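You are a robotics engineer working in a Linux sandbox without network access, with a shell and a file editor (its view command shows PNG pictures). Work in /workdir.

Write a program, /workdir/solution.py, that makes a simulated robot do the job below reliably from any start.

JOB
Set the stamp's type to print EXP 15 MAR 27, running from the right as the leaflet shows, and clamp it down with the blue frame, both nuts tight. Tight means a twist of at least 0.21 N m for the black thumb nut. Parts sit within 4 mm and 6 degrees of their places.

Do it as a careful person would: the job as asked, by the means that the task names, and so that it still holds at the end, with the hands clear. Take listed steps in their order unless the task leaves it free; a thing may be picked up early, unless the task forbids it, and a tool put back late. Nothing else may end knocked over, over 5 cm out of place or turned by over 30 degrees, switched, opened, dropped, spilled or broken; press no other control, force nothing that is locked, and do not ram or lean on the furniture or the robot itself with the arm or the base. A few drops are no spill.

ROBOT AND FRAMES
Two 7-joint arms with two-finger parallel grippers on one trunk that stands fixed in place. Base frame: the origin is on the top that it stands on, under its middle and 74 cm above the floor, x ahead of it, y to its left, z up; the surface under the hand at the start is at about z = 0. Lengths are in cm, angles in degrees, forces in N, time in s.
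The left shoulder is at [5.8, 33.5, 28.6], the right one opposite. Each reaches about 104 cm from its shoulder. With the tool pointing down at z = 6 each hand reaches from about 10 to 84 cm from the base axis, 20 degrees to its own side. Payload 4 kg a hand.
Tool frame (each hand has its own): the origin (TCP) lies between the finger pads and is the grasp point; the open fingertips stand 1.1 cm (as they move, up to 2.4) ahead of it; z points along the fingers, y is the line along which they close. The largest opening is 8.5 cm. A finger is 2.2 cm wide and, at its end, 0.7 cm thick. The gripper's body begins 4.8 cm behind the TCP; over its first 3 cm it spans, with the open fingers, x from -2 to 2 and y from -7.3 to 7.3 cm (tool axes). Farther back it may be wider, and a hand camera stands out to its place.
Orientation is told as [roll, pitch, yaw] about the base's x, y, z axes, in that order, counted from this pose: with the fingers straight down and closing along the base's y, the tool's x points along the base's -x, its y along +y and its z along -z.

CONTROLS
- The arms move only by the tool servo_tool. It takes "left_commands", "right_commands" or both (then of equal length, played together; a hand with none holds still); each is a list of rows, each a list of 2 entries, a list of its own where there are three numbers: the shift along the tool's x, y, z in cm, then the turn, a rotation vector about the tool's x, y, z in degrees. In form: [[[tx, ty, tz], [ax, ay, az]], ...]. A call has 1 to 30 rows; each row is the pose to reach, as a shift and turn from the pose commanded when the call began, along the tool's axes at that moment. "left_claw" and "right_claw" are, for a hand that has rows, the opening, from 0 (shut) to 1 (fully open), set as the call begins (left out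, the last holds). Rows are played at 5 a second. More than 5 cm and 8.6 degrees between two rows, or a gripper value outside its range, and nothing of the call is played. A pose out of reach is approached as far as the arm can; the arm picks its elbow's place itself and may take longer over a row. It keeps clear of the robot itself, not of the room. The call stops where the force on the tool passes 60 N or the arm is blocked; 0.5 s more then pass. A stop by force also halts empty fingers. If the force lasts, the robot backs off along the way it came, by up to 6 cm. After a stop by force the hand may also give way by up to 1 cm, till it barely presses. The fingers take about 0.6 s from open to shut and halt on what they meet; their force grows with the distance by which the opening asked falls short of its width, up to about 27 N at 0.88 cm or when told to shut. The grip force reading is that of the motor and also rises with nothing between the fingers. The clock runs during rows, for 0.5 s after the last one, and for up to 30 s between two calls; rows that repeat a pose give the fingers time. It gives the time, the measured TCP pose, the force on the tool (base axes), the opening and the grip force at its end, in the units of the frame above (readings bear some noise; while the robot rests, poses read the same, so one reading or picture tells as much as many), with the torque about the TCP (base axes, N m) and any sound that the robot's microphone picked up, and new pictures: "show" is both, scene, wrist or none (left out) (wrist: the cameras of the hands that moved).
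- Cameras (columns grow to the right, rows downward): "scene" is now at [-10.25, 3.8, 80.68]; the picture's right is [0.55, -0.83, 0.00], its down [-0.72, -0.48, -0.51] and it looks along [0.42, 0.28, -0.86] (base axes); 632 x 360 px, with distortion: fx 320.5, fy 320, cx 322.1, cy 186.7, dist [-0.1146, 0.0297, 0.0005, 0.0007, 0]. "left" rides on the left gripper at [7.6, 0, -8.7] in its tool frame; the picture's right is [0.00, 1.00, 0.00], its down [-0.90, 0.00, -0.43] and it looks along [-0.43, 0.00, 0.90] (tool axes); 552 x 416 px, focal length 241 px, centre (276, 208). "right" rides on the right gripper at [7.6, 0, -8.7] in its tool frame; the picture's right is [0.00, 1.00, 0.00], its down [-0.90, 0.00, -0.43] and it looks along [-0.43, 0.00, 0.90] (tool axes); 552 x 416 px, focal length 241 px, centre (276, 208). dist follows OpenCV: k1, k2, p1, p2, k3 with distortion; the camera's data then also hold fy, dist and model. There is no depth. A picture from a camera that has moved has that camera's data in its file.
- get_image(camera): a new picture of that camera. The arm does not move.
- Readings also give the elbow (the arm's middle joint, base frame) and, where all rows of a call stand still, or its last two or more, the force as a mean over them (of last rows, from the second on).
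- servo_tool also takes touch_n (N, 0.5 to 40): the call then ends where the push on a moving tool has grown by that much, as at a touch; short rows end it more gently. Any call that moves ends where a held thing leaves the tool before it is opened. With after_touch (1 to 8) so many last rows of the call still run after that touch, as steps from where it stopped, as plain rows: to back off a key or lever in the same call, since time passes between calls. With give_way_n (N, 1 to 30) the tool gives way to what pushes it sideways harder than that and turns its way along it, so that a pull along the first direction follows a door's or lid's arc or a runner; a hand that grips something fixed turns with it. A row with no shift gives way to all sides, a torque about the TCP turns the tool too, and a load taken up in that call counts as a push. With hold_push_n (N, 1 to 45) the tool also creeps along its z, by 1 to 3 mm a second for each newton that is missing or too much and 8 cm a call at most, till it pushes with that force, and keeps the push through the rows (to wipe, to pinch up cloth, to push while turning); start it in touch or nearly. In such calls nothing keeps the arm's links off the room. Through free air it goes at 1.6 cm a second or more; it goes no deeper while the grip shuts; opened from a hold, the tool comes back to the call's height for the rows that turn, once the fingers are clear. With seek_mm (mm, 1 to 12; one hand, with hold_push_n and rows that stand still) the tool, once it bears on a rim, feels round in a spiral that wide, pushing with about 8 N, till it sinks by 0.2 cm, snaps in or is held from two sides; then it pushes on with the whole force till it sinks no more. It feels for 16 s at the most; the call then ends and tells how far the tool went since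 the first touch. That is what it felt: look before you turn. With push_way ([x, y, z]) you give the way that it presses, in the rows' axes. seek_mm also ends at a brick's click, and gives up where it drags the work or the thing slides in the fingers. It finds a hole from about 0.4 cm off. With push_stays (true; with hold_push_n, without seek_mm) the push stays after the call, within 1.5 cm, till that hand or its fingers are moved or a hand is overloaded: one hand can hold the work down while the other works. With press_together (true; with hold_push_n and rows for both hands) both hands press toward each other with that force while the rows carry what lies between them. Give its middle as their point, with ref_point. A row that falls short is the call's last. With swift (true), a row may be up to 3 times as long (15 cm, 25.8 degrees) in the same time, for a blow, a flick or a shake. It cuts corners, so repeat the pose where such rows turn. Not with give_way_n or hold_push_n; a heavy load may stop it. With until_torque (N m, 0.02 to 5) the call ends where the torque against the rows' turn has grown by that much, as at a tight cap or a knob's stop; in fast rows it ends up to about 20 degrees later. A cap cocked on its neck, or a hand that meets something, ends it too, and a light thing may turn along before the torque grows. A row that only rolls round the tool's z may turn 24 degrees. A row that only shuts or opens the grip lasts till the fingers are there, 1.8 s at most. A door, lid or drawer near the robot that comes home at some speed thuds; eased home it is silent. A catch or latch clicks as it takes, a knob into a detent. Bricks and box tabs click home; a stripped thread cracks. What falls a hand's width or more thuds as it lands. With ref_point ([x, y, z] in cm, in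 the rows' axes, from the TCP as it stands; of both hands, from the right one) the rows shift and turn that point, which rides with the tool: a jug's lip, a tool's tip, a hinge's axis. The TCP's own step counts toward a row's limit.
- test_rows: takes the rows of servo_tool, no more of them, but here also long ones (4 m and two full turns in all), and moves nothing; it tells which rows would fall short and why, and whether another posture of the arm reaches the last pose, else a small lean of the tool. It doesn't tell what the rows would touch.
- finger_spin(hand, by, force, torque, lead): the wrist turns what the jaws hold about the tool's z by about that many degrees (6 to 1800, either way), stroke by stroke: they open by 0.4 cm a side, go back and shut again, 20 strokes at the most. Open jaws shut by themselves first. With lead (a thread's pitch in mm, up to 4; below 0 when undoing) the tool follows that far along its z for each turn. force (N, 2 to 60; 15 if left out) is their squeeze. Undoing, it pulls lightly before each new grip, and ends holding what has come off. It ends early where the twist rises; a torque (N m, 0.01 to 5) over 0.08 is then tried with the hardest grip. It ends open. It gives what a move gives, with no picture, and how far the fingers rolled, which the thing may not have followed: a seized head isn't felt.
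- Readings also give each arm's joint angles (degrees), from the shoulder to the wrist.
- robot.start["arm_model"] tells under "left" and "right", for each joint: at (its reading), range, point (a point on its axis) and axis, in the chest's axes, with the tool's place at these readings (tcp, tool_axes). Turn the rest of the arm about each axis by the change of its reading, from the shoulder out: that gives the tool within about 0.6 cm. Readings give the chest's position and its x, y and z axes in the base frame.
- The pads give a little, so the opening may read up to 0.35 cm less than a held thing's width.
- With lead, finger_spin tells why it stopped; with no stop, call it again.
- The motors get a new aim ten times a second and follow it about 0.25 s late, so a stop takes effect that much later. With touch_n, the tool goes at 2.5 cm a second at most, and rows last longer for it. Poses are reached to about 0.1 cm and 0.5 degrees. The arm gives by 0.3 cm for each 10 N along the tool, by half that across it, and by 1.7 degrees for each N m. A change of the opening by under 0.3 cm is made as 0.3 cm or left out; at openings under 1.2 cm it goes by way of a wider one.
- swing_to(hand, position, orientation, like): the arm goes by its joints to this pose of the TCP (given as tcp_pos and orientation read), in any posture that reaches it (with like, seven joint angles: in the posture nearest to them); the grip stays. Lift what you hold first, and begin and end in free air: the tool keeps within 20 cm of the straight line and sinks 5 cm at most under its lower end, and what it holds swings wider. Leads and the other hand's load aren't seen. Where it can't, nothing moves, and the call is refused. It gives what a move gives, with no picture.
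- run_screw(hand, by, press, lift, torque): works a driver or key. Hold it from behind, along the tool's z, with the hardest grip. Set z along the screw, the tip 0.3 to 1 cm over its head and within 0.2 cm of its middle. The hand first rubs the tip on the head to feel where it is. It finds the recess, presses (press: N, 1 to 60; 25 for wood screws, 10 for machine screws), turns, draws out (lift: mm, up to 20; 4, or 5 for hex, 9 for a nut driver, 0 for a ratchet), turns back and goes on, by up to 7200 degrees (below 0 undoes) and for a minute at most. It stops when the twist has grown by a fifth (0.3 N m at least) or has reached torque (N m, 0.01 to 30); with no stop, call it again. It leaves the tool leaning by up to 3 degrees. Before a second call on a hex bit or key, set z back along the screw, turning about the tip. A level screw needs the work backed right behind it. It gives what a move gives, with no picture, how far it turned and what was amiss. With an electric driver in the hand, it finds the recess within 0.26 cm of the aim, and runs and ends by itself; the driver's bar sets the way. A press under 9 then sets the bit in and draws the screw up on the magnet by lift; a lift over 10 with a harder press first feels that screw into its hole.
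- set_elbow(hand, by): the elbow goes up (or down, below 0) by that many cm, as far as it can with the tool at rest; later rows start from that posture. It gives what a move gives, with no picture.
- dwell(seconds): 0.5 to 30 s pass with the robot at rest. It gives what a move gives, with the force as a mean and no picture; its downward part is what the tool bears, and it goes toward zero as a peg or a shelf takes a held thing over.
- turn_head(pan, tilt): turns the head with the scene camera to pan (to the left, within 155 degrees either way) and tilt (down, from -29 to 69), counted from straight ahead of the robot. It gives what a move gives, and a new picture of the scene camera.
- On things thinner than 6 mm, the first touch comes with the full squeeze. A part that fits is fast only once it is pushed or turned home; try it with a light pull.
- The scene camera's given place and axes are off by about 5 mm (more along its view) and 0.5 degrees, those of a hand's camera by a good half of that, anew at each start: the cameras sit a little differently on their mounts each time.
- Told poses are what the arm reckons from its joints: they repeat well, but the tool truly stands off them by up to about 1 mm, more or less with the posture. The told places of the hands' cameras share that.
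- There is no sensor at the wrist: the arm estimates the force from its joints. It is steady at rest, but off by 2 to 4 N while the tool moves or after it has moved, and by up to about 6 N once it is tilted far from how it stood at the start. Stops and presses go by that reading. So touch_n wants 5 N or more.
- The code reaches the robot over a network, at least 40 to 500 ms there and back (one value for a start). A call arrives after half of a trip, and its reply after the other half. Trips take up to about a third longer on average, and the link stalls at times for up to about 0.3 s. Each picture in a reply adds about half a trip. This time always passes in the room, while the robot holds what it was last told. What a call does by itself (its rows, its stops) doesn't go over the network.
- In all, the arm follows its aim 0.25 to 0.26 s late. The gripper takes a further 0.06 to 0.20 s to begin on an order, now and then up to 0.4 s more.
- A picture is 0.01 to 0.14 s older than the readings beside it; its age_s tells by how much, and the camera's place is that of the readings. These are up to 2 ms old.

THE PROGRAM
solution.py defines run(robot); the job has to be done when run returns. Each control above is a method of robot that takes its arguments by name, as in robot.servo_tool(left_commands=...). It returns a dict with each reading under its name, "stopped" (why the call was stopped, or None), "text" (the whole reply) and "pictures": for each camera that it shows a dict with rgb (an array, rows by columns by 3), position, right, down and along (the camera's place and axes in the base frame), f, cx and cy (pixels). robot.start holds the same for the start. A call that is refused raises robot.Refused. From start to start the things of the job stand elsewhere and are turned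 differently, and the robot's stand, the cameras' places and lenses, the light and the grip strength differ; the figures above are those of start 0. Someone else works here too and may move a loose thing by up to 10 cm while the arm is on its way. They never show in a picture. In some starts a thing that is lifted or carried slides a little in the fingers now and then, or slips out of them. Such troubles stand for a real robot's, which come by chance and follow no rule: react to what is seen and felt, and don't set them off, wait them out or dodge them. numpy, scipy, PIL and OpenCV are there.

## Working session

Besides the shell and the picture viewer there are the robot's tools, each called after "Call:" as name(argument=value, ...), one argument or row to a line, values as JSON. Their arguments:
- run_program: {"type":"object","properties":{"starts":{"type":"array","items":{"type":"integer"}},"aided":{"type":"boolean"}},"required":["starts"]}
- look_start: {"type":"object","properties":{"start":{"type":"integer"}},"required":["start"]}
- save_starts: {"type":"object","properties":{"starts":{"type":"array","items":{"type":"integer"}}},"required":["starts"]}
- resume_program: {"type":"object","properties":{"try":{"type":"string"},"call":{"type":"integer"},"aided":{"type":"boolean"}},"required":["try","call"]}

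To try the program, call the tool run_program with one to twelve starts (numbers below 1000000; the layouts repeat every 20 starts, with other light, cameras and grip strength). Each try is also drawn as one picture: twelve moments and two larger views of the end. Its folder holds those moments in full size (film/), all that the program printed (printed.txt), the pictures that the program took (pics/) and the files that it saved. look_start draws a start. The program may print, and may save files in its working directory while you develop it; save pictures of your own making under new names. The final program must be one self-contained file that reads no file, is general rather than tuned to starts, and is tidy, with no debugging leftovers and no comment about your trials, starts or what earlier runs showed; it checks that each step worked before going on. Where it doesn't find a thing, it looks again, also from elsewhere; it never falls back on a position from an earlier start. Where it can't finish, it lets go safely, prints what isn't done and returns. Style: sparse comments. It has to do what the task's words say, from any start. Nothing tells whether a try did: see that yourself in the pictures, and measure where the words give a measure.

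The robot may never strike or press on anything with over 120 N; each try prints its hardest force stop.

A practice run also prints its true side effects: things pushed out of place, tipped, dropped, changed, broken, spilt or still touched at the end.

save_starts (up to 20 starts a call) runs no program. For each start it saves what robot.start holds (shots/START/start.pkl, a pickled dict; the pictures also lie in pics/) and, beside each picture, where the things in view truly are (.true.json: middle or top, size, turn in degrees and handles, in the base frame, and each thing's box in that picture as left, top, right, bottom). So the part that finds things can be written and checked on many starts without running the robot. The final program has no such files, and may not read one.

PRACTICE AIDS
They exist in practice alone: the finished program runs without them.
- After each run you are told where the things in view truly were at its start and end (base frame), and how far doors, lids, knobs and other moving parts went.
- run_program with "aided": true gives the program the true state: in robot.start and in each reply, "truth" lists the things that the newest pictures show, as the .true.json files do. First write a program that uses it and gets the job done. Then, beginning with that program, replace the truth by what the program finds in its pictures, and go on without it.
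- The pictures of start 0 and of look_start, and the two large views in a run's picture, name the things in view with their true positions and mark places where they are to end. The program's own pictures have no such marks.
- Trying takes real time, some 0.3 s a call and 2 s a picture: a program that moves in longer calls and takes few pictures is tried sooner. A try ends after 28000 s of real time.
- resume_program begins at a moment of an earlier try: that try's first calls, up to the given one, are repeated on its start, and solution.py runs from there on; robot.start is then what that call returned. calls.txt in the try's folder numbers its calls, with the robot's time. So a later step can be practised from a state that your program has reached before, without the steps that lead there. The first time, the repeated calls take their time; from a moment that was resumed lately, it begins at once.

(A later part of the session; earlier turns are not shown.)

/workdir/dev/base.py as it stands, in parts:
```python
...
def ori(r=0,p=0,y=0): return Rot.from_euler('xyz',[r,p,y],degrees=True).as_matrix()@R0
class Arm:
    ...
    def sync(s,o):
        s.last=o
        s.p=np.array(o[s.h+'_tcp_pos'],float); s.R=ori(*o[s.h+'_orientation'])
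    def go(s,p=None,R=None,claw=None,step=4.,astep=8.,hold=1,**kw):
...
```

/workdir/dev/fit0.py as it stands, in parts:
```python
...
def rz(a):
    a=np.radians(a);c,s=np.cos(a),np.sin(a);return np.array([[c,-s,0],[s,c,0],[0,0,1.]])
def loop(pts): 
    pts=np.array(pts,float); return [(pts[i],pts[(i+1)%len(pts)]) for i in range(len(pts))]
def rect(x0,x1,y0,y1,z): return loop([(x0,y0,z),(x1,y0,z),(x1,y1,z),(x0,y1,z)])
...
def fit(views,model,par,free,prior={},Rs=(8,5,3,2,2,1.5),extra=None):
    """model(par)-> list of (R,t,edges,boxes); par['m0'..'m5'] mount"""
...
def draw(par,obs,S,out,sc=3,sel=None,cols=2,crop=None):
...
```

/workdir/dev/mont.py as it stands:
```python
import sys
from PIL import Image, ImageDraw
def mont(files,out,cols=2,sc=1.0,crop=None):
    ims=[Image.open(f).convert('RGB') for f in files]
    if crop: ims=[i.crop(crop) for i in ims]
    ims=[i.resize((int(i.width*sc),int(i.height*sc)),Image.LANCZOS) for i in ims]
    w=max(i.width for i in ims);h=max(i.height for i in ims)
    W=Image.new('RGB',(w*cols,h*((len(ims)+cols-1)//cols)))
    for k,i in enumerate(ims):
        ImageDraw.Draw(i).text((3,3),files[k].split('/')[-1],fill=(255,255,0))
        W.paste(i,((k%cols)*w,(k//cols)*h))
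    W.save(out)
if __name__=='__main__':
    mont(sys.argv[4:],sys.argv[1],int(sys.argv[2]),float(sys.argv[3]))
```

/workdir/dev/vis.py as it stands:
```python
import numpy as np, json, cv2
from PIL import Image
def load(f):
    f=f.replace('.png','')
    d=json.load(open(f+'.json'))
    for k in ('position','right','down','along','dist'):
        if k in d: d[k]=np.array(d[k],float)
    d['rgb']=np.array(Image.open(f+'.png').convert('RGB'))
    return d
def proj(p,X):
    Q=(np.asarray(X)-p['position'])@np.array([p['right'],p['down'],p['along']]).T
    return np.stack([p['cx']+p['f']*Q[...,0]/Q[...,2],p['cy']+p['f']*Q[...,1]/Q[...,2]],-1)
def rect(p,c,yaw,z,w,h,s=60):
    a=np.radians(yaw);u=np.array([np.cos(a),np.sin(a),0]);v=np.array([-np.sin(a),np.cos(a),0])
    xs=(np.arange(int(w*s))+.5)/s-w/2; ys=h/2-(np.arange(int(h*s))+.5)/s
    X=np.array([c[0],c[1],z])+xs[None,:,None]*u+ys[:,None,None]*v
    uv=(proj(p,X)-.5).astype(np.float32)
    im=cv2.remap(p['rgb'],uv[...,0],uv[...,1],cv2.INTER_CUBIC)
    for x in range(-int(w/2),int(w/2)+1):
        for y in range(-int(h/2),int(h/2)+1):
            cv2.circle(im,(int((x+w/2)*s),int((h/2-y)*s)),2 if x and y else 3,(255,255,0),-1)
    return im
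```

Call:
run_program(
  starts=[8],
  aided=true,
)

```text
start 8: the program ran to its end; ended at 173 s after 96 calls; force stops 0; side effects: none; picture: runs/005_start8/film.png
truly, at the start (base frame, cm): type holder middle [25.0, -4.2, 2.4], turned -90.0 degrees; expiry type middle [32.8, 21.3, 2.0], turned -90.0 degrees; blank type middle [21.2, 21.3, 1.8], turned -90.0 degrees; one type middle [27.0, 18.9, 2.0], turned -90.0 degrees; five type middle [21.2, 26.8, 2.0], turned -90.0 degrees; march type middle [32.8, 14.9, 2.0], turned -90.0 degrees; two type middle [27.0, 14.1, 2.0], turned -90.0 degrees; seven type middle [27.0, 28.5, 2.0], turned -90.0 degrees; clamp frame middle [28.0, -26.3, 2.1], turned 5.0 degrees; black thumb nut middle [24.1, -33.4, 1.3], turned -175.0 degrees; black thumb nut middle [33.1, -32.6, 1.3], turned -175.0 degrees; date stamp leaflet middle [56.9, 0.5, 13.3], turned -90.0 degrees; april type middle [32.8, 27.7, 2.0], turned -90.0 degrees; four type middle [27.0, 23.7, 2.0], turned -90.0 degrees; type tray middle [27.0, 21.3, 0.6], turned -90.0 degrees; eight type middle [21.2, 15.8, 2.0], turned -90.0 degrees
truly, at the end (base frame, cm): type holder middle [25.0, -4.2, 2.4], turned -90.0 degrees; expiry type middle [25.0, -9.2, 2.8], turned -90.0 degrees; blank type middle [22.3, 21.9, 1.8], turned -91.0 degrees; one type middle [25.0, -5.8, 2.8], turned -90.0 degrees; five type middle [25.0, -4.4, 2.8], turned -90.0 degrees; march type middle [25.0, -2.0, 2.8], turned -90.0 degrees; two type middle [25.0, 0.3, 2.8], turned -90.0 degrees; seven type middle [25.0, 1.7, 2.8], turned -90.0 degrees; clamp frame middle [28.0, -26.3, 2.1], turned 5.0 degrees; black thumb nut middle [24.1, -33.4, 1.3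], turned -175.0 degrees; black thumb nut middle [33.1, -32.6, 1.3], turned -175.0 degrees; april type middle [32.8, 27.7, 2.0], turned -90.0 degrees; four type middle [27.0, 23.7, 2.0], turned -90.0 degrees; clamp tray middle [28.2, -28.8, 0.9], turned -85.0 degrees; type tray middle [27.0, 21.3, 0.6], turned -90.0 degrees
.2, -27.6, 49.1, 24.5, 75.1, 7.2] None
right t 150.8 -> [27.  29.1  7.5] at [27.02, 29.02, 7.49] [0.0, 0.1, -89.9] F [-1.9, -1.0, 2.0] open 3.4 0.0 J [61.5, 62.2, -26.9, 51.5, 25.0, 70.8, 6.6] None
right t 152.4 -> [27.  29.1  4.5] at [27.06, 29.02, 4.47] [0.0, 0.1, -89.9] F [-1.6, -0.8, 2.1] open 3.4 0.1 J [61.5, 64.2, -26.2, 52.9, 25.5, 67.5, 6.2] None
right t 153.9 -> [27.  29.1  4.5] at [27.06, 29.02, 4.49] [0.0, 0.1, -89.9] F [-1.5, -0.8, 2.2] open 1.6 41.8 J [61.5, 64.2, -26.2, 52.9, 25.5, 67.5, 6.2] None
right t 155.3 -> [27.  29.1 11. ] at [27.01, 29.06, 10.97] [0.0, 0.1, -89.9] F [-0.1, 1.1, -1.7] open 1.6 41.7 J [61.8, 60.1, -26.9, 49.2, 23.9, 74.8, 7.5] None
right t 157.6 -> [25.   2.3 11. ] at [25.0, 2.18, 10.96] [0.0, 0.1, -90.0] F [1.2, -0.5, -0.4] open 1.6 41.7 J [39.1, 31.8, -31.5, 111.0, 23.5, 43.5, 6.0] None
right t 158.8 -> [25.   2.3  8.3] at [25.05, 2.24, 8.27] [0.0, 0.1, -89.9] F [-0.9, -1.3, 0.2] open 1.6 41.9 J [40.9, 34.7, -29.2, 112.5, 25.9, 39.2, 3.9] None
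right t 162.2 -> [25.    2.3   5.35] at [25.03, 2.24, 5.69] [0.0, 0.1, -89.9] F [-0.1, -1.3, 1.1] open 1.6 41.6 J [42.8, 37.5, -26.7, 113.7, 28.2, 35.1, 1.8] stopped in row 13 (right hand): the force on the tool changed by as much as was asked; the commanded pose now lies on the row's line, as far along as the tool got
right t 165.1 -> [25.    2.1   5.35] at [25.03, 2.24, 5.68] [0.0, 0.2, -89.9] F [-0.4, -1.2, 7.2] open 1.6 41.4 J [42.8, 37.4, -26.6, 113.8, 28.3, 35.0, 1.8] None
right t 166.5 -> [25.    2.17  5.35] at [25.03, 2.24, 5.68] [0.0, 0.2, -89.9] F [-0.6, -1.2, 7.2] open 1.6 41.4 J [42.8, 37.4, -26.6, 113.8, 28.3, 35.0, 1.8] None
right t 168.2 -> [25.    2.17  5.35] at [25.02, 2.21, 5.68] [0.0, 0.1, -90.0] F [0.2, -1.1, 0.5] open 2.99 0.0 J [42.8, 37.5, -26.7, 113.7, 28.2, 35.2, 1.9] None
right t 169.6 -> [25.    2.15  9.5 ] at [24.94, 2.17, 9.51] [0.0, 0.1, -90.0] F [-2.0, -1.7, 0.1] open 2.99 0.1 J [40.2, 33.2, -30.1, 112.0, 24.7, 41.1, 4.9] None
[('type holder', [25.0, -4.2, 2.4], -90.0, 0), ('expiry type', [25.0, -9.2, 2.8], -90.0, 0), ('one type', [25.0, -5.8, 2.8], -90.0, 0), ('five type', [25.0, -4.4, 2.8], -90.0, 0), ('march type', [25.0, -2.0, 2.8], -90.0, 0), ('two type', [25.0, 0.3, 2.8], -90.0, 0), ('seven type', [25.0, 1.7, 2.8], -90.0, 0), ('date stamp leaflet', [56.9, 0.5, 13.3], -90.0, 0)]
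right t 173.3 -> [ 35. -36.  42.] at [34.94, -35.96, 42.05] [0.1, 0.1, -40.1] F [-0.2, -0.2, -0.4] open 8.52 0.0 J [-24.7, -2.7, -17.1, 88.2, -1.0, 94.5, 147.4] None
```

```bash
cd /workdir/runs/005_start8; grep -E '^(right|left) t' printed.txt | sed -E 's/J \[[^]]*\]//; s/\(right hand.*//' | sed -n '3,48p' | cut -c7-150; grep -E "right_(tcp|contact)" printed.txt; cd pics; ls *_right.png | tr '\n' ' '; python3 /workdir/dev/mont.py /tmp/a.png 5 0.7 $(ls *_right.png | sed -n '2,16p;32,36p')
```

```text
t 6.8 -> [ 36.  -10.    3.2] at [35.95, -10.02, 3.2] [-0.1, 0.1, -90.0] F [-0.1, 0.2, 1.7] open 1.56 0.1  None
t 9.7 -> [ 36.  -10.    1.5] at [36.04, -10.02, 2.4] [0.0, 0.1, -90.0] F [-0.5, 0.0, 2.2] open 1.56 0.0  stopped in row 11 
t 12.5 -> [ 36. -10.   8.] at [35.96, -9.95, 8.0] [0.0, 0.1, -90.0] F [-0.6, -0.5, 0.2] open 1.56 0.1  None
t 14.4 -> [25.   3.8  8. ] at [24.88, 3.84, 7.93] [0.0, 0.0, -89.9] F [-0.4, -1.5, 2.7] open 1.56 0.1  None
t 15.4 -> [25.   3.8  5.8] at [24.91, 3.78, 5.76] [-0.1, 0.1, -89.9] F [-0.7, -0.9, 2.2] open 1.56 0.0  None
t 18.4 -> [25.   3.8  4.1] at [24.98, 3.85, 5.03] [-0.1, 0.1, -90.0] F [-1.5, -0.4, 2.1] open 1.56 0.1  stopped in row 12 
t 21.3 -> [25.   3.8 11. ] at [24.95, 3.8, 11.03] [0.0, 0.2, -90.0] F [-0.2, -2.2, 0.6] open 1.56 0.1  None
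t 23.1 -> [32.8 21.3 11. ] at [32.75, 21.33, 10.98] [-0.1, 0.1, -89.9] F [-0.6, -1.5, 0.2] open 3.37 0.0  None
t 24.4 -> [32.8 21.3  7.5] at [32.75, 21.27, 7.43] [-0.1, 0.1, -90.0] F [-0.3, -0.6, 0.1] open 3.37 0.0  None
t 26.1 -> [32.8 21.3  4.5] at [32.78, 21.27, 4.4] [-0.1, 0.1, -90.0] F [0.4, -1.4, 3.0] open 3.37 0.1  None
t 27.4 -> [32.8 21.3  4.5] at [32.78, 21.27, 4.43] [0.0, 0.1, -90.0] F [0.5, -1.3, 3.4] open 1.6 41.6  None
t 28.8 -> [32.8 21.3 11. ] at [32.73, 21.24, 10.98] [-0.1, 0.1, -90.0] F [-1.7, 0.3, -1.1] open 1.6 41.6  None
t 31.3 -> [25.  -9.1 11. ] at [24.95, -9.16, 10.99] [0.0, 0.1, -90.0] F [-0.6, -0.4, -1.1] open 1.6 42.0  None
t 32.5 -> [25.  -9.1  7. ] at [25.0, -9.14, 7.02] [0.0, 0.1, -90.0] F [0.7, -0.4, -1.4] open 1.6 41.4  None
t 34.8 -> [25.   -9.1   5.35] at [25.0, -9.16, 5.38] [0.0, 0.1, -90.0] F [0.8, -1.0, -0.5] open 1.6 41.4  None
t 37.1 -> [25.   -9.3   5.35] at [24.99, -9.29, 5.37] [0.0, 0.3, -90.0] F [1.0, 1.9, -0.9] open 1.6 41.8  None
t 38.5 -> [25.   -9.23  5.35] at [24.99, -9.28, 5.34] [0.0, 0.1, -90.0] F [0.9, 0.3, -0.5] open 1.6 41.7  None
t 39.7 -> [25.   -9.23  5.35] at [24.99, -9.28, 5.33] [0.0, 0.1, -90.0] F [0.6, -0.5, 0.6] open 3.04 0.0  None
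t 41.2 -> [25.   -9.25  9.5 ] at [24.96, -9.34, 9.5] [0.0, 0.2, -90.0] F [-0.2, -0.6, 0.5] open 3.04 0.0  None
t 43.7 -> [21.2 21.9 11. ] at [21.1, 21.86, 10.91] [-0.1, 0.0, -90.0] F [-0.2, -1.2, 0.6] open 3.43 0.1  None
t 44.9 -> [21.2 21.9  7.5] at [21.16, 21.84, 7.41] [-0.1, 0.1, -90.0] F [-0.2, -2.8, -0.2] open 3.43 0.1  None
t 46.6 -> [21.2 21.9  4.5] at [21.21, 21.8, 4.4] [-0.1, 0.1, -90.0] F [1.1, -1.9, 0.9] open 3.43 0.0  None
t 48.0 -> [21.2 21.9  4.5] at [21.22, 21.87, 4.42] [0.0, 0.1, -90.0] F [1.0, -1.5, 1.2] open 1.6 42.2  None
t 49.4 -> [21.2 21.9 11. ] at [21.17, 21.91, 10.99] [-0.1, 0.1, -90.0] F [0.2, -0.3, -0.4] open 0.0 31.0  stopped in row 4 
t 51.9 -> [25.  -6.2 11. ] at [25.02, -6.27, 10.98] [0.0, 0.2, -90.0] F [1.6, -0.1, 1.3] open 0.0 31.2  None
t 53.1 -> [25.  -6.2  8.3] at [24.95, -6.19, 8.25] [-0.1, 0.1, -90.0] F [-0.2, 0.5, 1.2] open 0.0 31.3  None
t 56.4 -> [25.   -6.2   5.35] at [25.04, -6.22, 5.32] [-0.1, 0.1, -90.0] F [-0.1, -1.5, 1.0] open 0.0 31.5  None
t 58.7 -> [25.   -6.4   5.35] at [25.02, -6.43, 5.33] [-0.1, 0.1, -90.0] F [0.1, -0.6, 1.2] open 0.0 31.2  None
t 60.1 -> [25.   -6.33  5.35] at [25.03, -6.32, 5.31] [-0.1, 0.1, -90.0] F [-0.4, -1.6, 1.0] open 0.0 32.0  None
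t 61.5 -> [25.   -6.33  5.35] at [25.03, -6.32, 5.31] [-0.1, 0.1, -90.0] F [-0.3, -1.7, 1.1] open 2.99 0.0  None
t 63.0 -> [25.   -6.35  9.5 ] at [25.03, -6.32, 9.45] [0.0, 0.2, -90.0] F [1.0, -0.4, -1.0] open 2.99 0.2  None
t 65.2 -> [27.  19.5 11. ] at [26.99, 19.46, 10.99] [-0.1, 0.1, -90.0] F [0.2, -0.9, 1.4] open 3.4 0.1  None
t 66.5 -> [27.  19.5  7.5] at [27.0, 19.46, 7.5] [-0.1, 0.1, -90.0] F [0.0, -1.0, 2.0] open 3.4 0.0  None
t 68.2 -> [27.  19.5  4.5] at [27.0, 19.46, 4.53] [-0.1, 0.1, -90.0] F [-0.3, -2.9, -0.3] open 3.4 0.1  None
t 69.6 -> [27.  19.5  4.5] at [27.01, 19.46, 4.54] [-0.1, 0.1, -90.0] F [-0.4, -2.7, -0.3] open 1.6 41.5  None
t 71.0 -> [27.  19.5 11. ] at [26.99, 19.52, 11.02] [-0.1, 0.1, -90.0] F [-1.0, -0.7, 0.5] open 1.6 41.9  None
t 73.3 -> [25.  -4.9 11. ] at [24.96, -4.95, 10.93] [-0.1, 0.1, -90.0] F [-0.2, -2.2, 0.7] open 1.6 41.6  None
t 74.5 -> [25.  -4.9  8.3] at [25.01, -4.92, 8.27] [-0.1, 0.1, -90.0] F [-0.1, -0.3, 0.0] open 1.6 42.1  None
t 77.8 -> [25.   -4.9   5.35] at [24.99, -4.92, 5.32] [0.0, 0.1, -90.0] F [-0.6, -1.3, 2.1] open 1.6 41.5  None
t 80.1 -> [25.   -5.1   5.35] at [25.0, -5.12, 5.32] [-0.1, 0.1, -90.0] F [-1.2, -1.0, 1.6] open 1.6 41.9  None
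t 81.6 -> [25.   -5.03  5.35] at [25.0, -5.02, 5.33] [0.0, 0.1, -90.0] F [-1.1, -0.7, 1.2] open 1.6 41.9  None
t 82.8 -> [25.   -5.03  5.35] at [25.0, -5.02, 5.33] [0.0, 0.1, -90.0] F [-1.3, -0.7, 1.1] open 2.99 0.2  None
t 84.2 -> [25.   -5.05  9.5 ] at [24.99, -5.09, 9.47] [0.0, 0.1, -90.0] F [0.3, -2.7, -2.1] open 2.99 0.1  None
t 87.0 -> [21.2 27.4 11. ] at [21.16, 27.37, 10.97] [-0.1, 0.0, -90.0] F [-1.3, -1.4, 1.4] open 3.4 0.1  None
t 88.2 -> [21.2 27.4  7.5] at [21.17, 27.39, 7.5] [-0.1, 0.1, -90.0] F [-1.1, -1.5, 1.2] open 3.4 0.1  None
t 89.9 -> [21.2 27.4  4.5] at [21.17, 27.31, 4.48] [-0.1, 0.1, -90.0] F [-0.5, -1.8, 0.7] open 3.4 0.0  None
right_tcp_pos: [36.05, -10.03, 2.4]
right_contact_force: [-0.3, -0.2, 2.1]
right_tcp_pos: [24.98, 3.85, 5.03]
right_contact_force: [-1.5, -0.2, 1.6]
000_right.png 016_right.png 020_right.png 023_right.png 024_right.png 029_right.png 032_right.png 035_right.png 038_right.png 039_right.png 045_right.png 047_right.png 051_right.png 054_right.png 055_right.png 060_right.png 063_right.png 066_right.png 069_right.png 070_right.png 075_right.png 078_right.png 082_right.png 084_right.png 085_right.png 090_right.png 093_right.png 096_right.png 099_right.png 100_right.png 105_right.png 107_right.png 111_right.png 113_right.png 114_right.png 119_right.png 
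```

View /tmp/a.png

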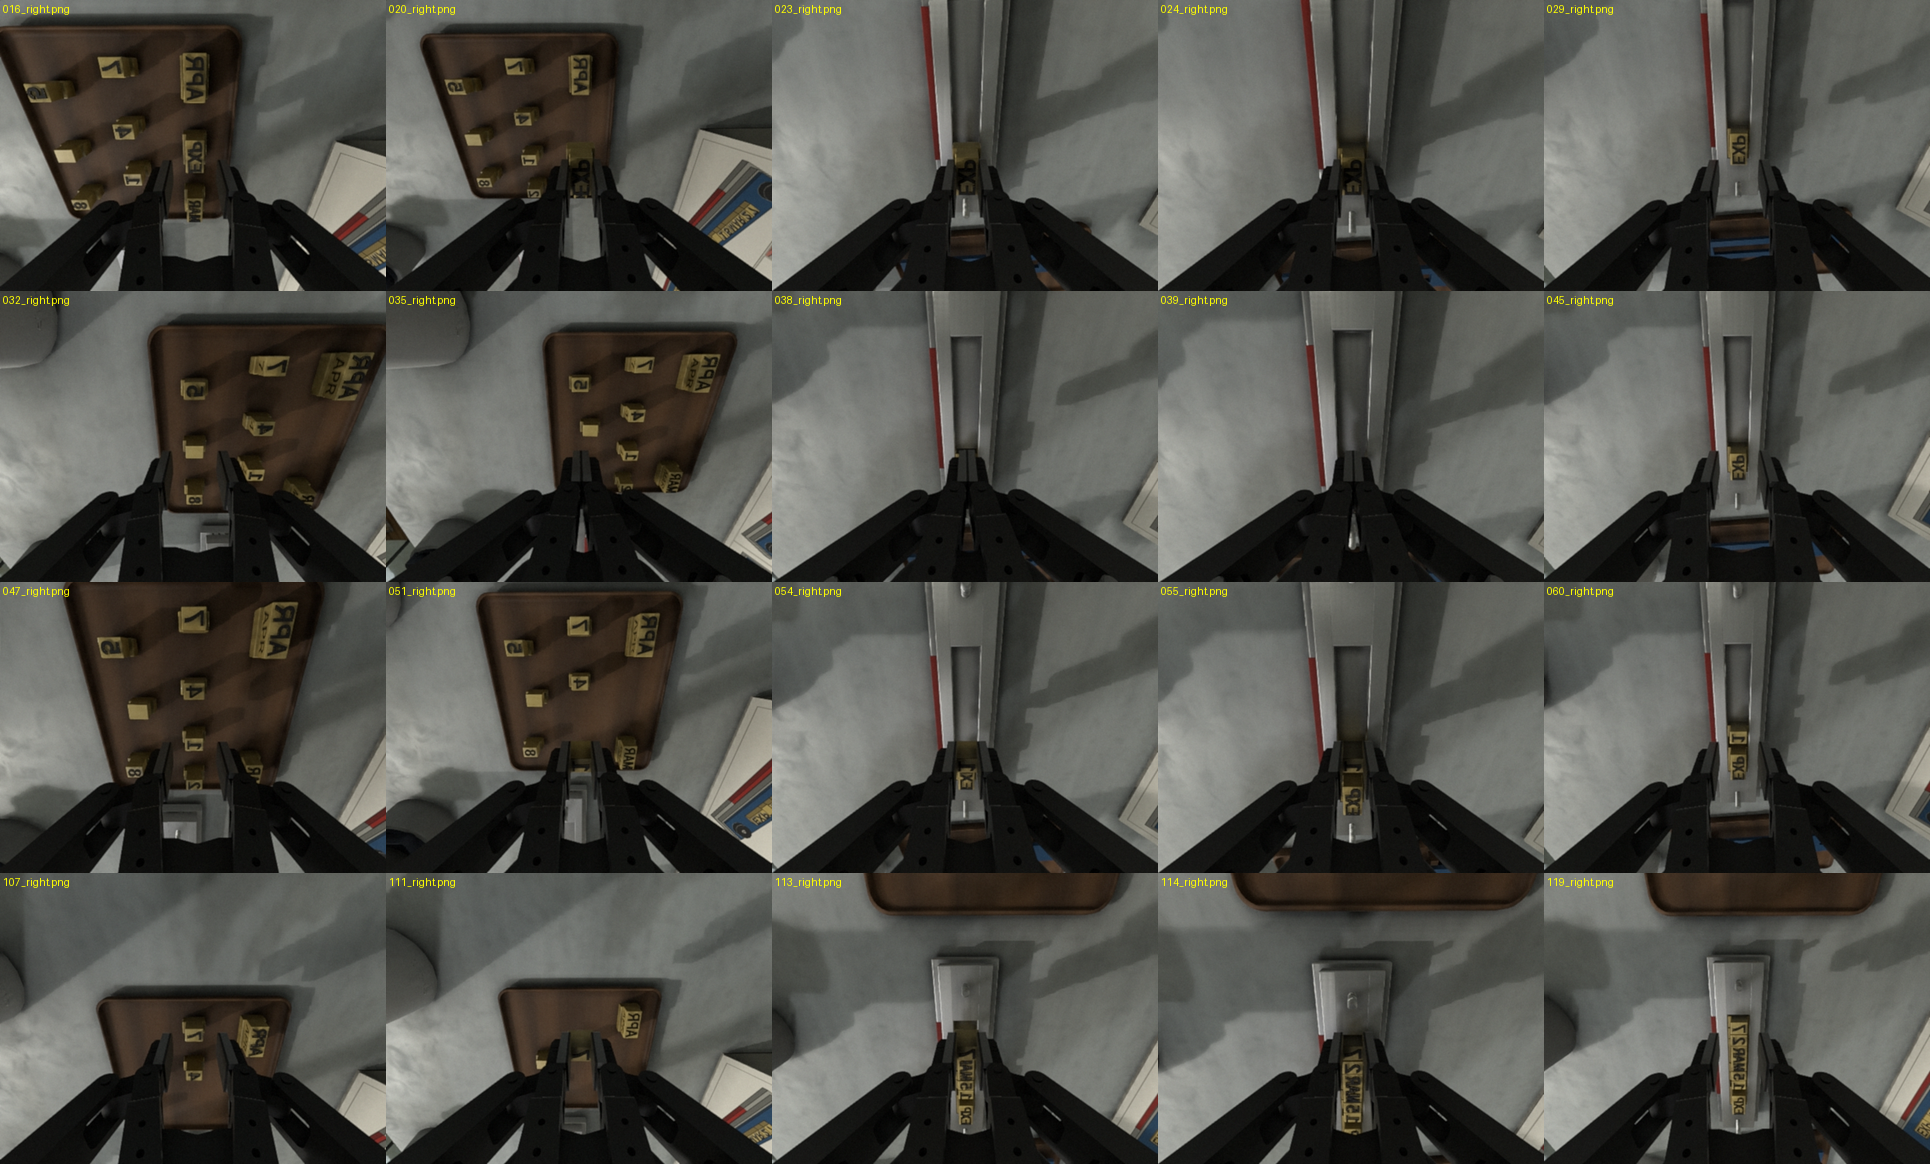

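```bash
cd /workdir/runs/005_start8; grep -E 'stopped in' printed.txt | sed -E 's/.*stopped/stopped/' | sort | uniq -c;  grep -E '^(right|left) t' printed.txt | sed -E 's/J \[[^]]*\]//; s/\(right hand.*//' | sed -n '49,80p' | cut -c7-110 | grep -E '5.35\] at'; grep "type holder" printed.txt | tail -3 | cut -c1-400; cd pics; python3 -c "
import sys; sys.path.insert(0,'/workdir/dev')
from PIL import Image
import numpy as np
fs='020 023 051 054 066 069 082 084 096 099 111 113'.split()
ims=[np.array(Image.open(f+'_right.png').crop((226,180,326,330)).resize((320,480),Image.BICUBIC)) for f in fs]
W=np.vstack([np.hstack(ims[:6]),np.hstack(ims[6:])]); Image.fromarray((255*(W/255.)**.6).astype(np.uint8)).save('/tmp/a.png')
"
```

```text
      1 stopped in row 11 (right hand): the force on the tool changed by as much as was asked; the commanded pose now lies on the row's line, as far along as the tool got
      1 stopped in row 12 (right hand): the force on the tool changed by as much as was asked; the commanded pose now lies on the row's line, as far along as the tool got
      1 stopped in row 13 (right hand): the force on the tool changed by as much as was asked; the commanded pose now lies on the row's line, as far along as the tool got
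      1 stopped in row 4 (right hand): the held thing left the tool; the commanded pose is now the measured one
t 99.8 -> [25.   -3.6   5.35] at [25.01, -3.6, 5.35] [0.0, 0.2, -89.9] F [-0.2, 0.0, 3.6] open 1.6 42.0 
t 101.8 -> [25.   -3.8   5.35] at [24.98, -3.83, 5.34] [0.0, 0.1, -90.0] F [0.0, 0.0, 2.1] open 1.6 41.9
t 103.3 -> [25.   -3.73  5.35] at [24.98, -3.69, 5.36] [0.0, 0.1, -90.0] F [0.3, 0.0, 1.4] open 1.6 41.6
t 104.7 -> [25.   -3.73  5.35] at [24.98, -3.69, 5.36] [0.0, 0.1, -90.0] F [0.2, 0.0, 1.4] open 2.99 0.0
t 120.4 -> [25.   -1.9   5.35] at [24.99, -1.93, 5.34] [0.0, 0.1, -90.0] F [-0.3, -0.8, 0.5] open 1.6 41
t 122.5 -> [25.   -2.1   5.35] at [24.99, -2.15, 5.36] [0.0, 0.1, -90.0] F [0.1, -0.3, -0.2] open 1.6 41
t 123.9 -> [25.   -2.03  5.35] at [25.01, -2.05, 5.29] [0.0, 0.1, -90.0] F [-0.9, -0.1, 0.0] open 1.6 41
t 125.2 -> [25.   -2.03  5.35] at [25.02, -2.05, 5.29] [0.0, 0.1, -90.0] F [-1.1, -0.3, 1.4] open 3.04 0
t 140.5 -> [25.    1.    5.35] at [25.01, 0.99, 5.35] [0.0, 0.1, -89.9] F [-1.1, 0.0, 0.7] open 1.6 41.7
t 142.8 -> [25.    0.8   5.35] at [25.0, 0.81, 5.32] [0.0, 0.1, -90.0] F [-0.8, 0.6, 0.3] open 1.6 41.7 
t 144.2 -> [25.    0.87  5.35] at [25.0, 0.81, 5.32] [0.0, 0.1, -90.0] F [-0.7, 0.6, 0.4] open 1.6 41.7 
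t 145.6 -> [25.    0.87  5.35] at [25.0, 0.81, 5.31] [0.0, 0.1, -90.0] F [-0.7, 0.2, 0.8] open 2.99 0.0 
[('type holder', [25.0, -4.2, 2.4], -90.0, 0), ('expiry type', [25.0, -9.2, 2.8], -90.0, 0), ('one type', [25.0, -5.8, 2.8], -90.0, 0), ('five type', [25.0, -4.4, 2.8], -90.0, 0), ('march type', [25.0, -2.0, 2.8], -90.0, 0), ('date stamp leaflet', [56.9, 0.5, 13.3], -90.0, 0)]
[('type holder', [25.0, -4.2, 2.4], -90.0, 0), ('expiry type', [25.0, -9.2, 2.8], -90.0, 0), ('one type', [25.0, -5.8, 2.8], -90.0, 0), ('five type', [25.0, -4.4, 2.8], -90.0, 0), ('march type', [25.0, -2.0, 2.8], -90.0, 0), ('two type', [25.0, 0.3, 2.8], -90.0, 0), ('date stamp leaflet', [56.9, 0.5, 13.3], -90.0, 0)]
[('type holder', [25.0, -4.2, 2.4], -90.0, 0), ('expiry type', [25.0, -9.2, 2.8], -90.0, 0), ('one type', [25.0, -5.8, 2.8], -90.0, 0), ('five type', [25.0, -4.4, 2.8], -90.0, 0), ('march type', [25.0, -2.0, 2.8], -90.0, 0), ('two type', [25.0, 0.3, 2.8], -90.0, 0), ('seven type', [25.0, 1.7, 2.8], -90.0, 0), ('date stamp leaflet', [56.9, 0.5, 13.3], -90.0, 0)]
```

View /tmp/a.png

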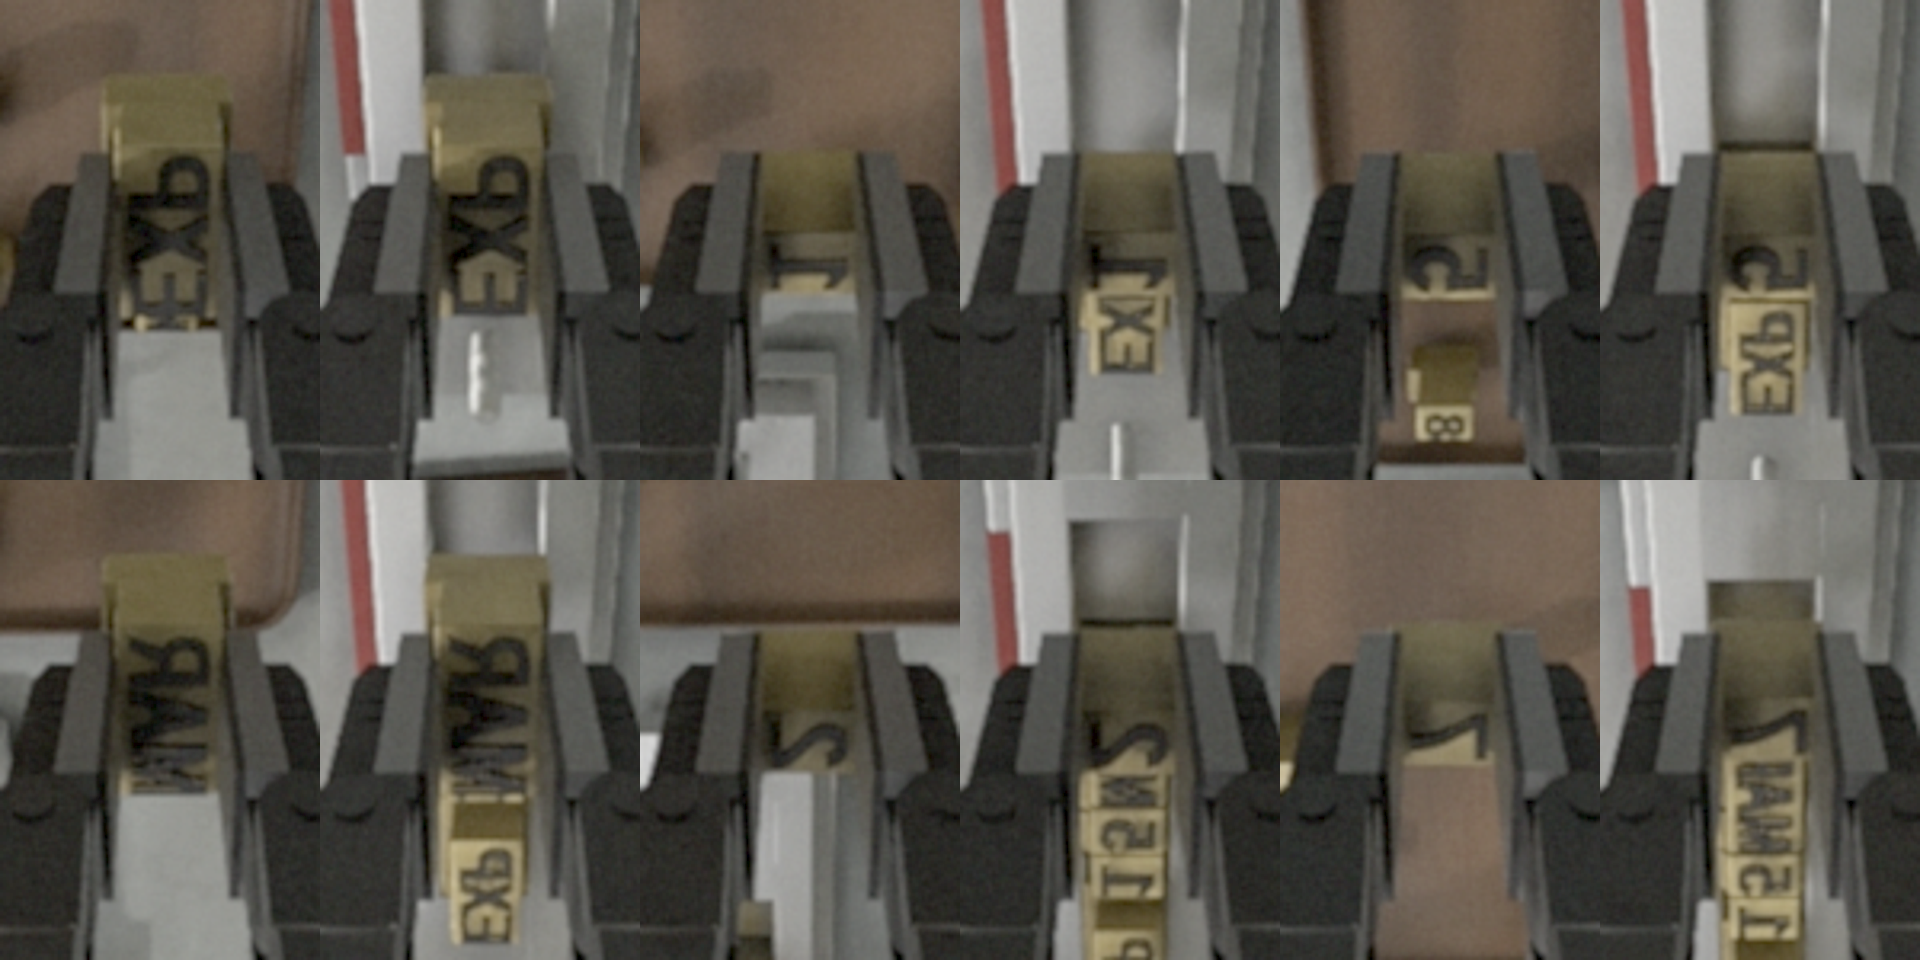

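```bash
cd /workdir/dev; cat > g3.py <<'E'
from fit0 import *
import glob,pickle
D='/workdir/runs/004_start8/pics/'
F=sorted(glob.glob(D+'*_left.png'))[1:]
V=[load(f) for f in F]
par=dict(fa=11.6,fb=2,wa=6.75,wb=.9,fz=2.3,ft=.5,hr=.35,hs=10,fx=28,fy=-26.3,fw=5,n1x=24.1,n1y=-33.4,n2x=33.1,n2y=-32.6,nr=1.4,nz=2.0,nh=.3,**{'m%d'%i:0. for i in range(6)})
def circ(x,y,z,r,n): return loop([(x+r*np.cos(a)/np.cos(np.pi/n)**.67,y+r*np.sin(a)/np.cos(np.pi/n)**.67,z) for a in np.arange(n)*2*np.pi/n])
def model(q):
    a,b,c,d,t=q['fa'],q['fb'],q['wa'],q['wb'],q['ft']
    E=rect(-a,a,-b,b,0)+rect(-c,c,-d,d,0)+rect(-a,a,-b,b,-t)+rect(-c,c,-d,d,-t)+circ(q['hs'],0,0,q['hr'],8)+circ(-q['hs'],0,0,q['hr'],8)
    B=[(-a,-c,-b,b,-t,0),(c,a,-b,b,-t,0),(-a,a,-b,-d,-t,0),(-a,a,d,b,-t,0)]
    out=[(rz(q['fw']),np.array([q['fx'],q['fy'],q['fz']]),E,B)]
    for k in '12': out.append((np.eye(3),np.array([q[f'n{k}x'],q[f'n{k}y'],q['nz']]),circ(0,0,0,q['nr'],16)+circ(0,0,0,q['nh'],8),[]))
    return out
M=['m%d'%i for i in range(6)]
par,obs,S=fit(V,model,par,M,Rs=(8,5,3))
par,obs,S=fit(V,model,par,[k for k in par if k not in('fz',)],Rs=(4,3,2.5,2,2,1.5,1.5))
draw(par,obs,S,'/tmp/a.png',sel=[1,3,4,6],sc=2,crop=(30,0,530,330))
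E
python3 g3.py
```

```text
med 0.36927139017521077 1111 m0=0.153±0.017 m1=-0.329±0.017 m2=-0.473±0.008 m3=-0.251±0.053 m4=-0.232±0.055 m5=-0.161±0.024
med 0.11768431023658132 1313 fa=11.641±0.003 fb=2.019±0.001 wa=6.779±0.003 wb=0.900±0.001 ft=0.000±0.003 hr=-166810.950±0.000 hs=149890.445±nan fx=27.986±0.001 fy=-26.261±0.001 fw=5.246±0.009 n1x=24.103±0.003 n1y=-33.365±0.003 n2x=33.081±0.003 n2y=-32.541±0.003 nr=1.384±0.002 nz=2.030±0.005 nh=0.317±0.002 m0=0.197±0.005 m1=-0.225±0.005 m2=-0.521±0.005 m3=-0.052±0.016 m4=-0.299±0.015 m5=-0.309±0.010/workdir/dev/fit0.py:73: RuntimeWarning: invalid value encountered in sqrt
  print('med',np.median(np.abs(s.fun)),len(s.fun),' '.join(f'{k}={par[k]:.3f}±{np.sqrt(cov[i,i]):.3f}' for i,k in enumerate(free)))
```

View /tmp/a.png

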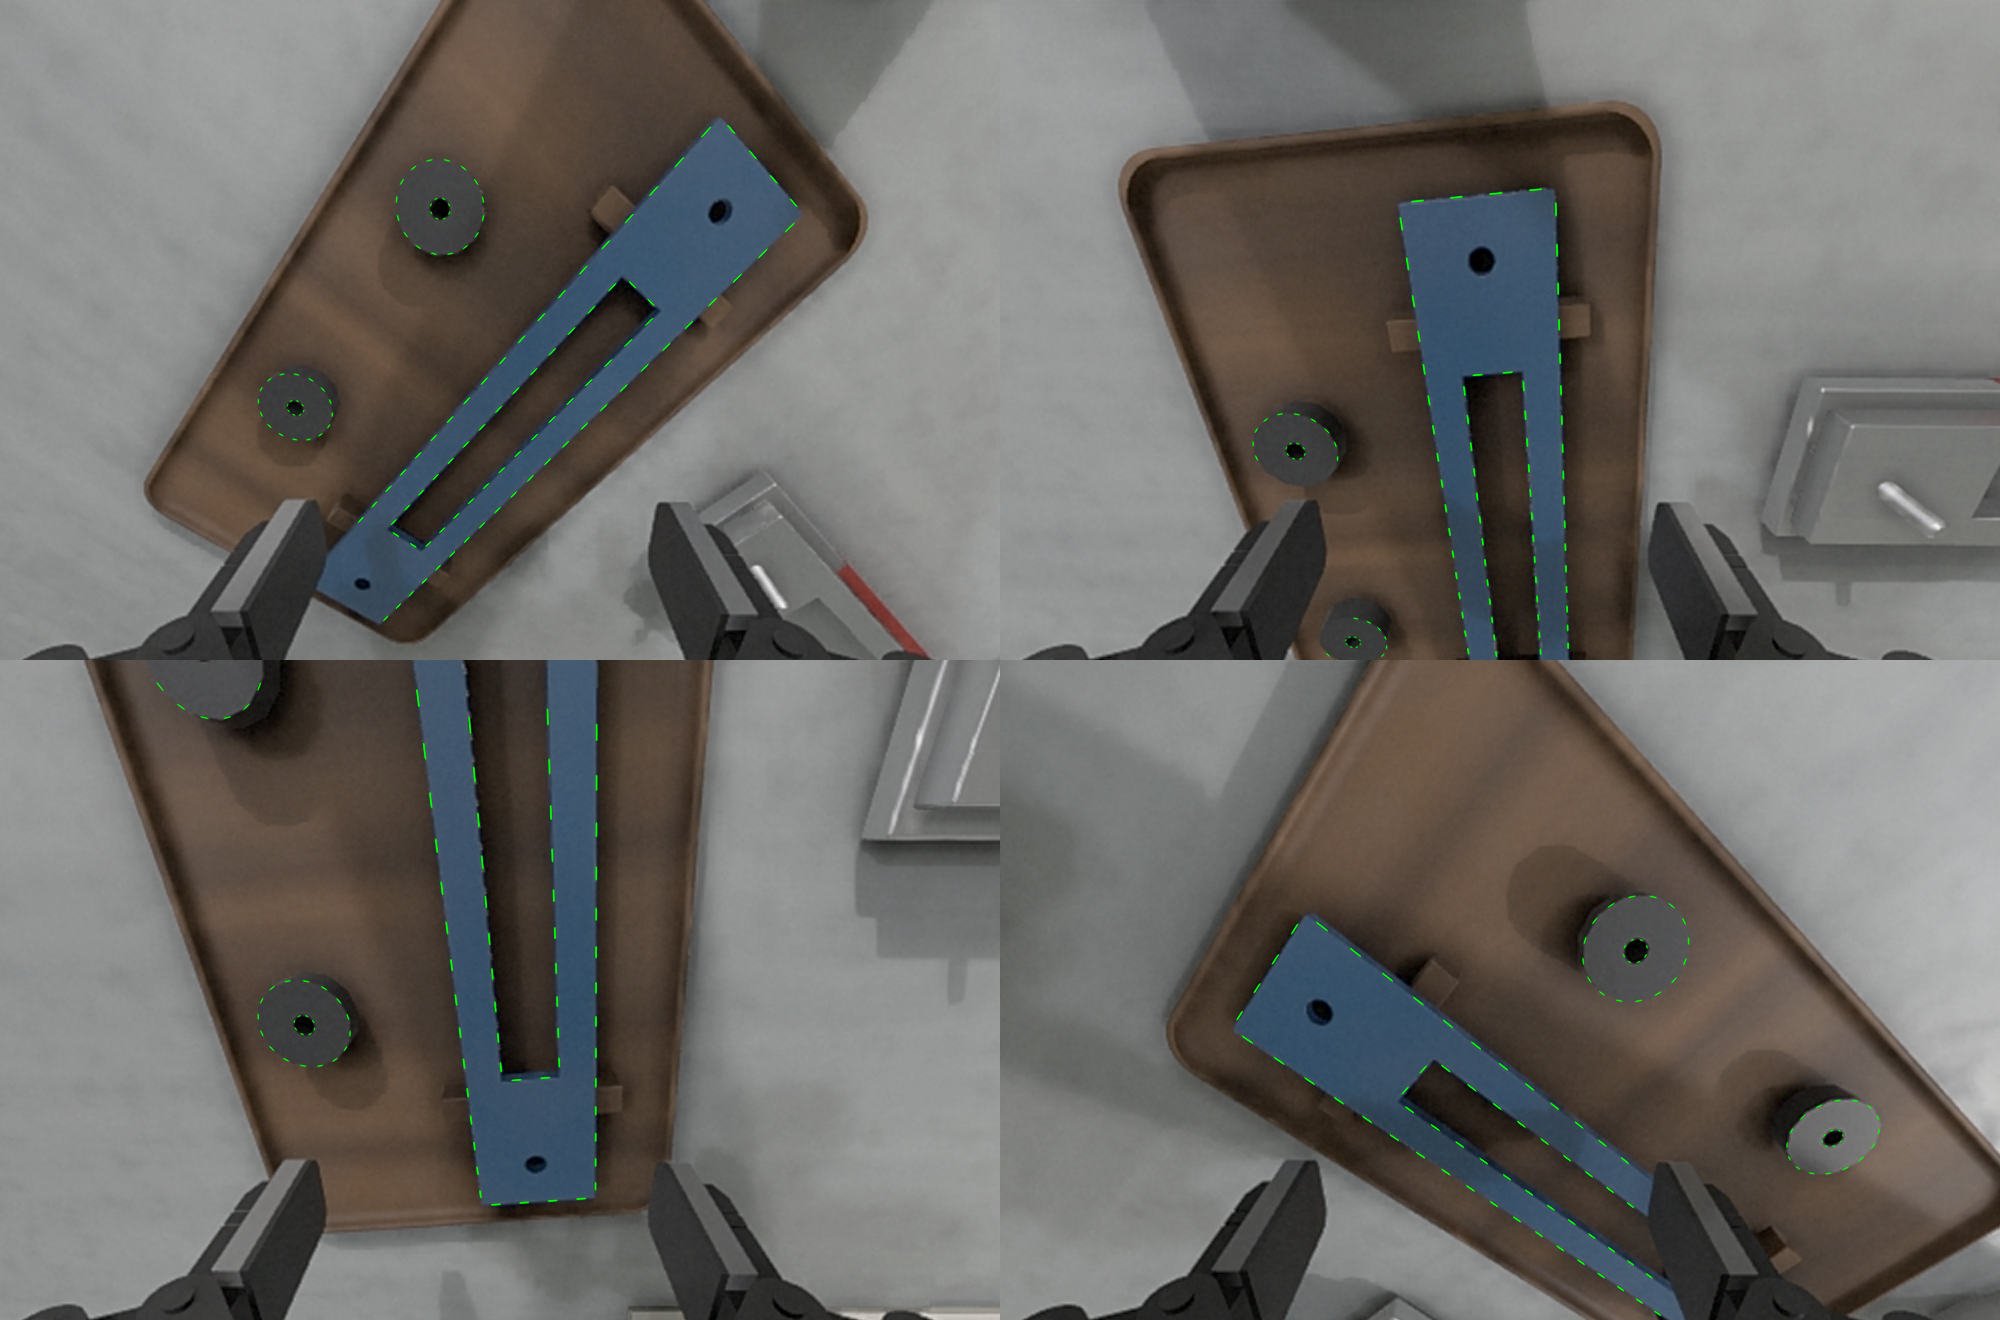

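```bash
cd /workdir/dev; cat >> base.py <<'E'
def fine(A,p,R=None,tol=.025,n=3,**kw):
    p=np.array(p,float); o=A.go(p,R,hold=2,**kw)
    for _ in range(n):
        e=p-np.array(o[A.h+'_tcp_pos'])
        if np.abs(e).max()<tol or o['stopped']: break
        o=A.go(A.p+e,hold=2)
    A.p=p
    return o
def tt(o,*ns): print([(t['name'],t['centre'],t['yaw'],t['tilt']) for t in o['truth'] if any(n in t['name'] for n in ns)])
def txt(o): print('   '+' | '.join(l for l in o['text'].split('\n') if not any(k in l for k in('joint','elbow','chest','head p'))))
E
cat > e4.py <<'E'
def run(robot):
    L=Arm(robot,'left'); R=Arm(robot,'right')
    R.go([30,-58,42],ori(0,0,-60))
    L.go([35,5,25],ori(0,0,120))
    Q=ori(0,0,185.2)
    L.go([27.99,-26.27,8],Q,claw=5.6,show='wrist',hold=2)
    fine(L,[27.99,-26.27,3.65],step=1); L.go(claw=0,hold=1); o=L.go([28,-26.27,11],show='wrist',hold=2); tt(o,'frame')
    L.go([25,-4.2,11],ori(0,0,90)); fine(L,[25.02,-4.18,7.3]); o=robot.get_image(camera='left'); tt(o,'frame')
    o=L.go([25.02,-4.18,4.9],step=.25,touch_n=8,show='wrist'); tt(o,'frame')
    L.go(claw=5.4,hold=2); o=L.go([25,-4.2,11],show='wrist',hold=2); tt(o,'frame','holder')
    for (x,y),sy in (((24.1,-33.37),-14.18),((33.08,-32.55),5.82)):
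        L.go([x,y,11],ori(0,0,90),claw=4.4); fine(L,[x,y,3.2],step=2); L.go(claw=0,hold=1); o=L.go([x,y,11],show='wrist',hold=2); tt(o,'nut')
        L.go([25.02,sy,11]); fine(L,[25.02,sy,7.9]); o=robot.get_image(camera='left'); tt(o,'nut')
        o=L.go([25.02,sy,6.4],step=.1,touch_n=6,show='wrist'); tt(o,'nut'); txt(o)
        for k in range(5):
            o=robot.finger_spin(hand='left',by=720 if k<1 else 1800,force=15,torque=.3,lead=1.25); txt(o)
            o2=robot.get_image(camera='left'); tt(o2,'nut','holder')
            if o['stopped'] or 'twist' in o['text']: break
        L.sync(o)
        L.go(L.p+[0,0,5],claw=4.4,show='wrist')
E
cat base.py e4.py > ../solution.py
```

```text
(no output)
```

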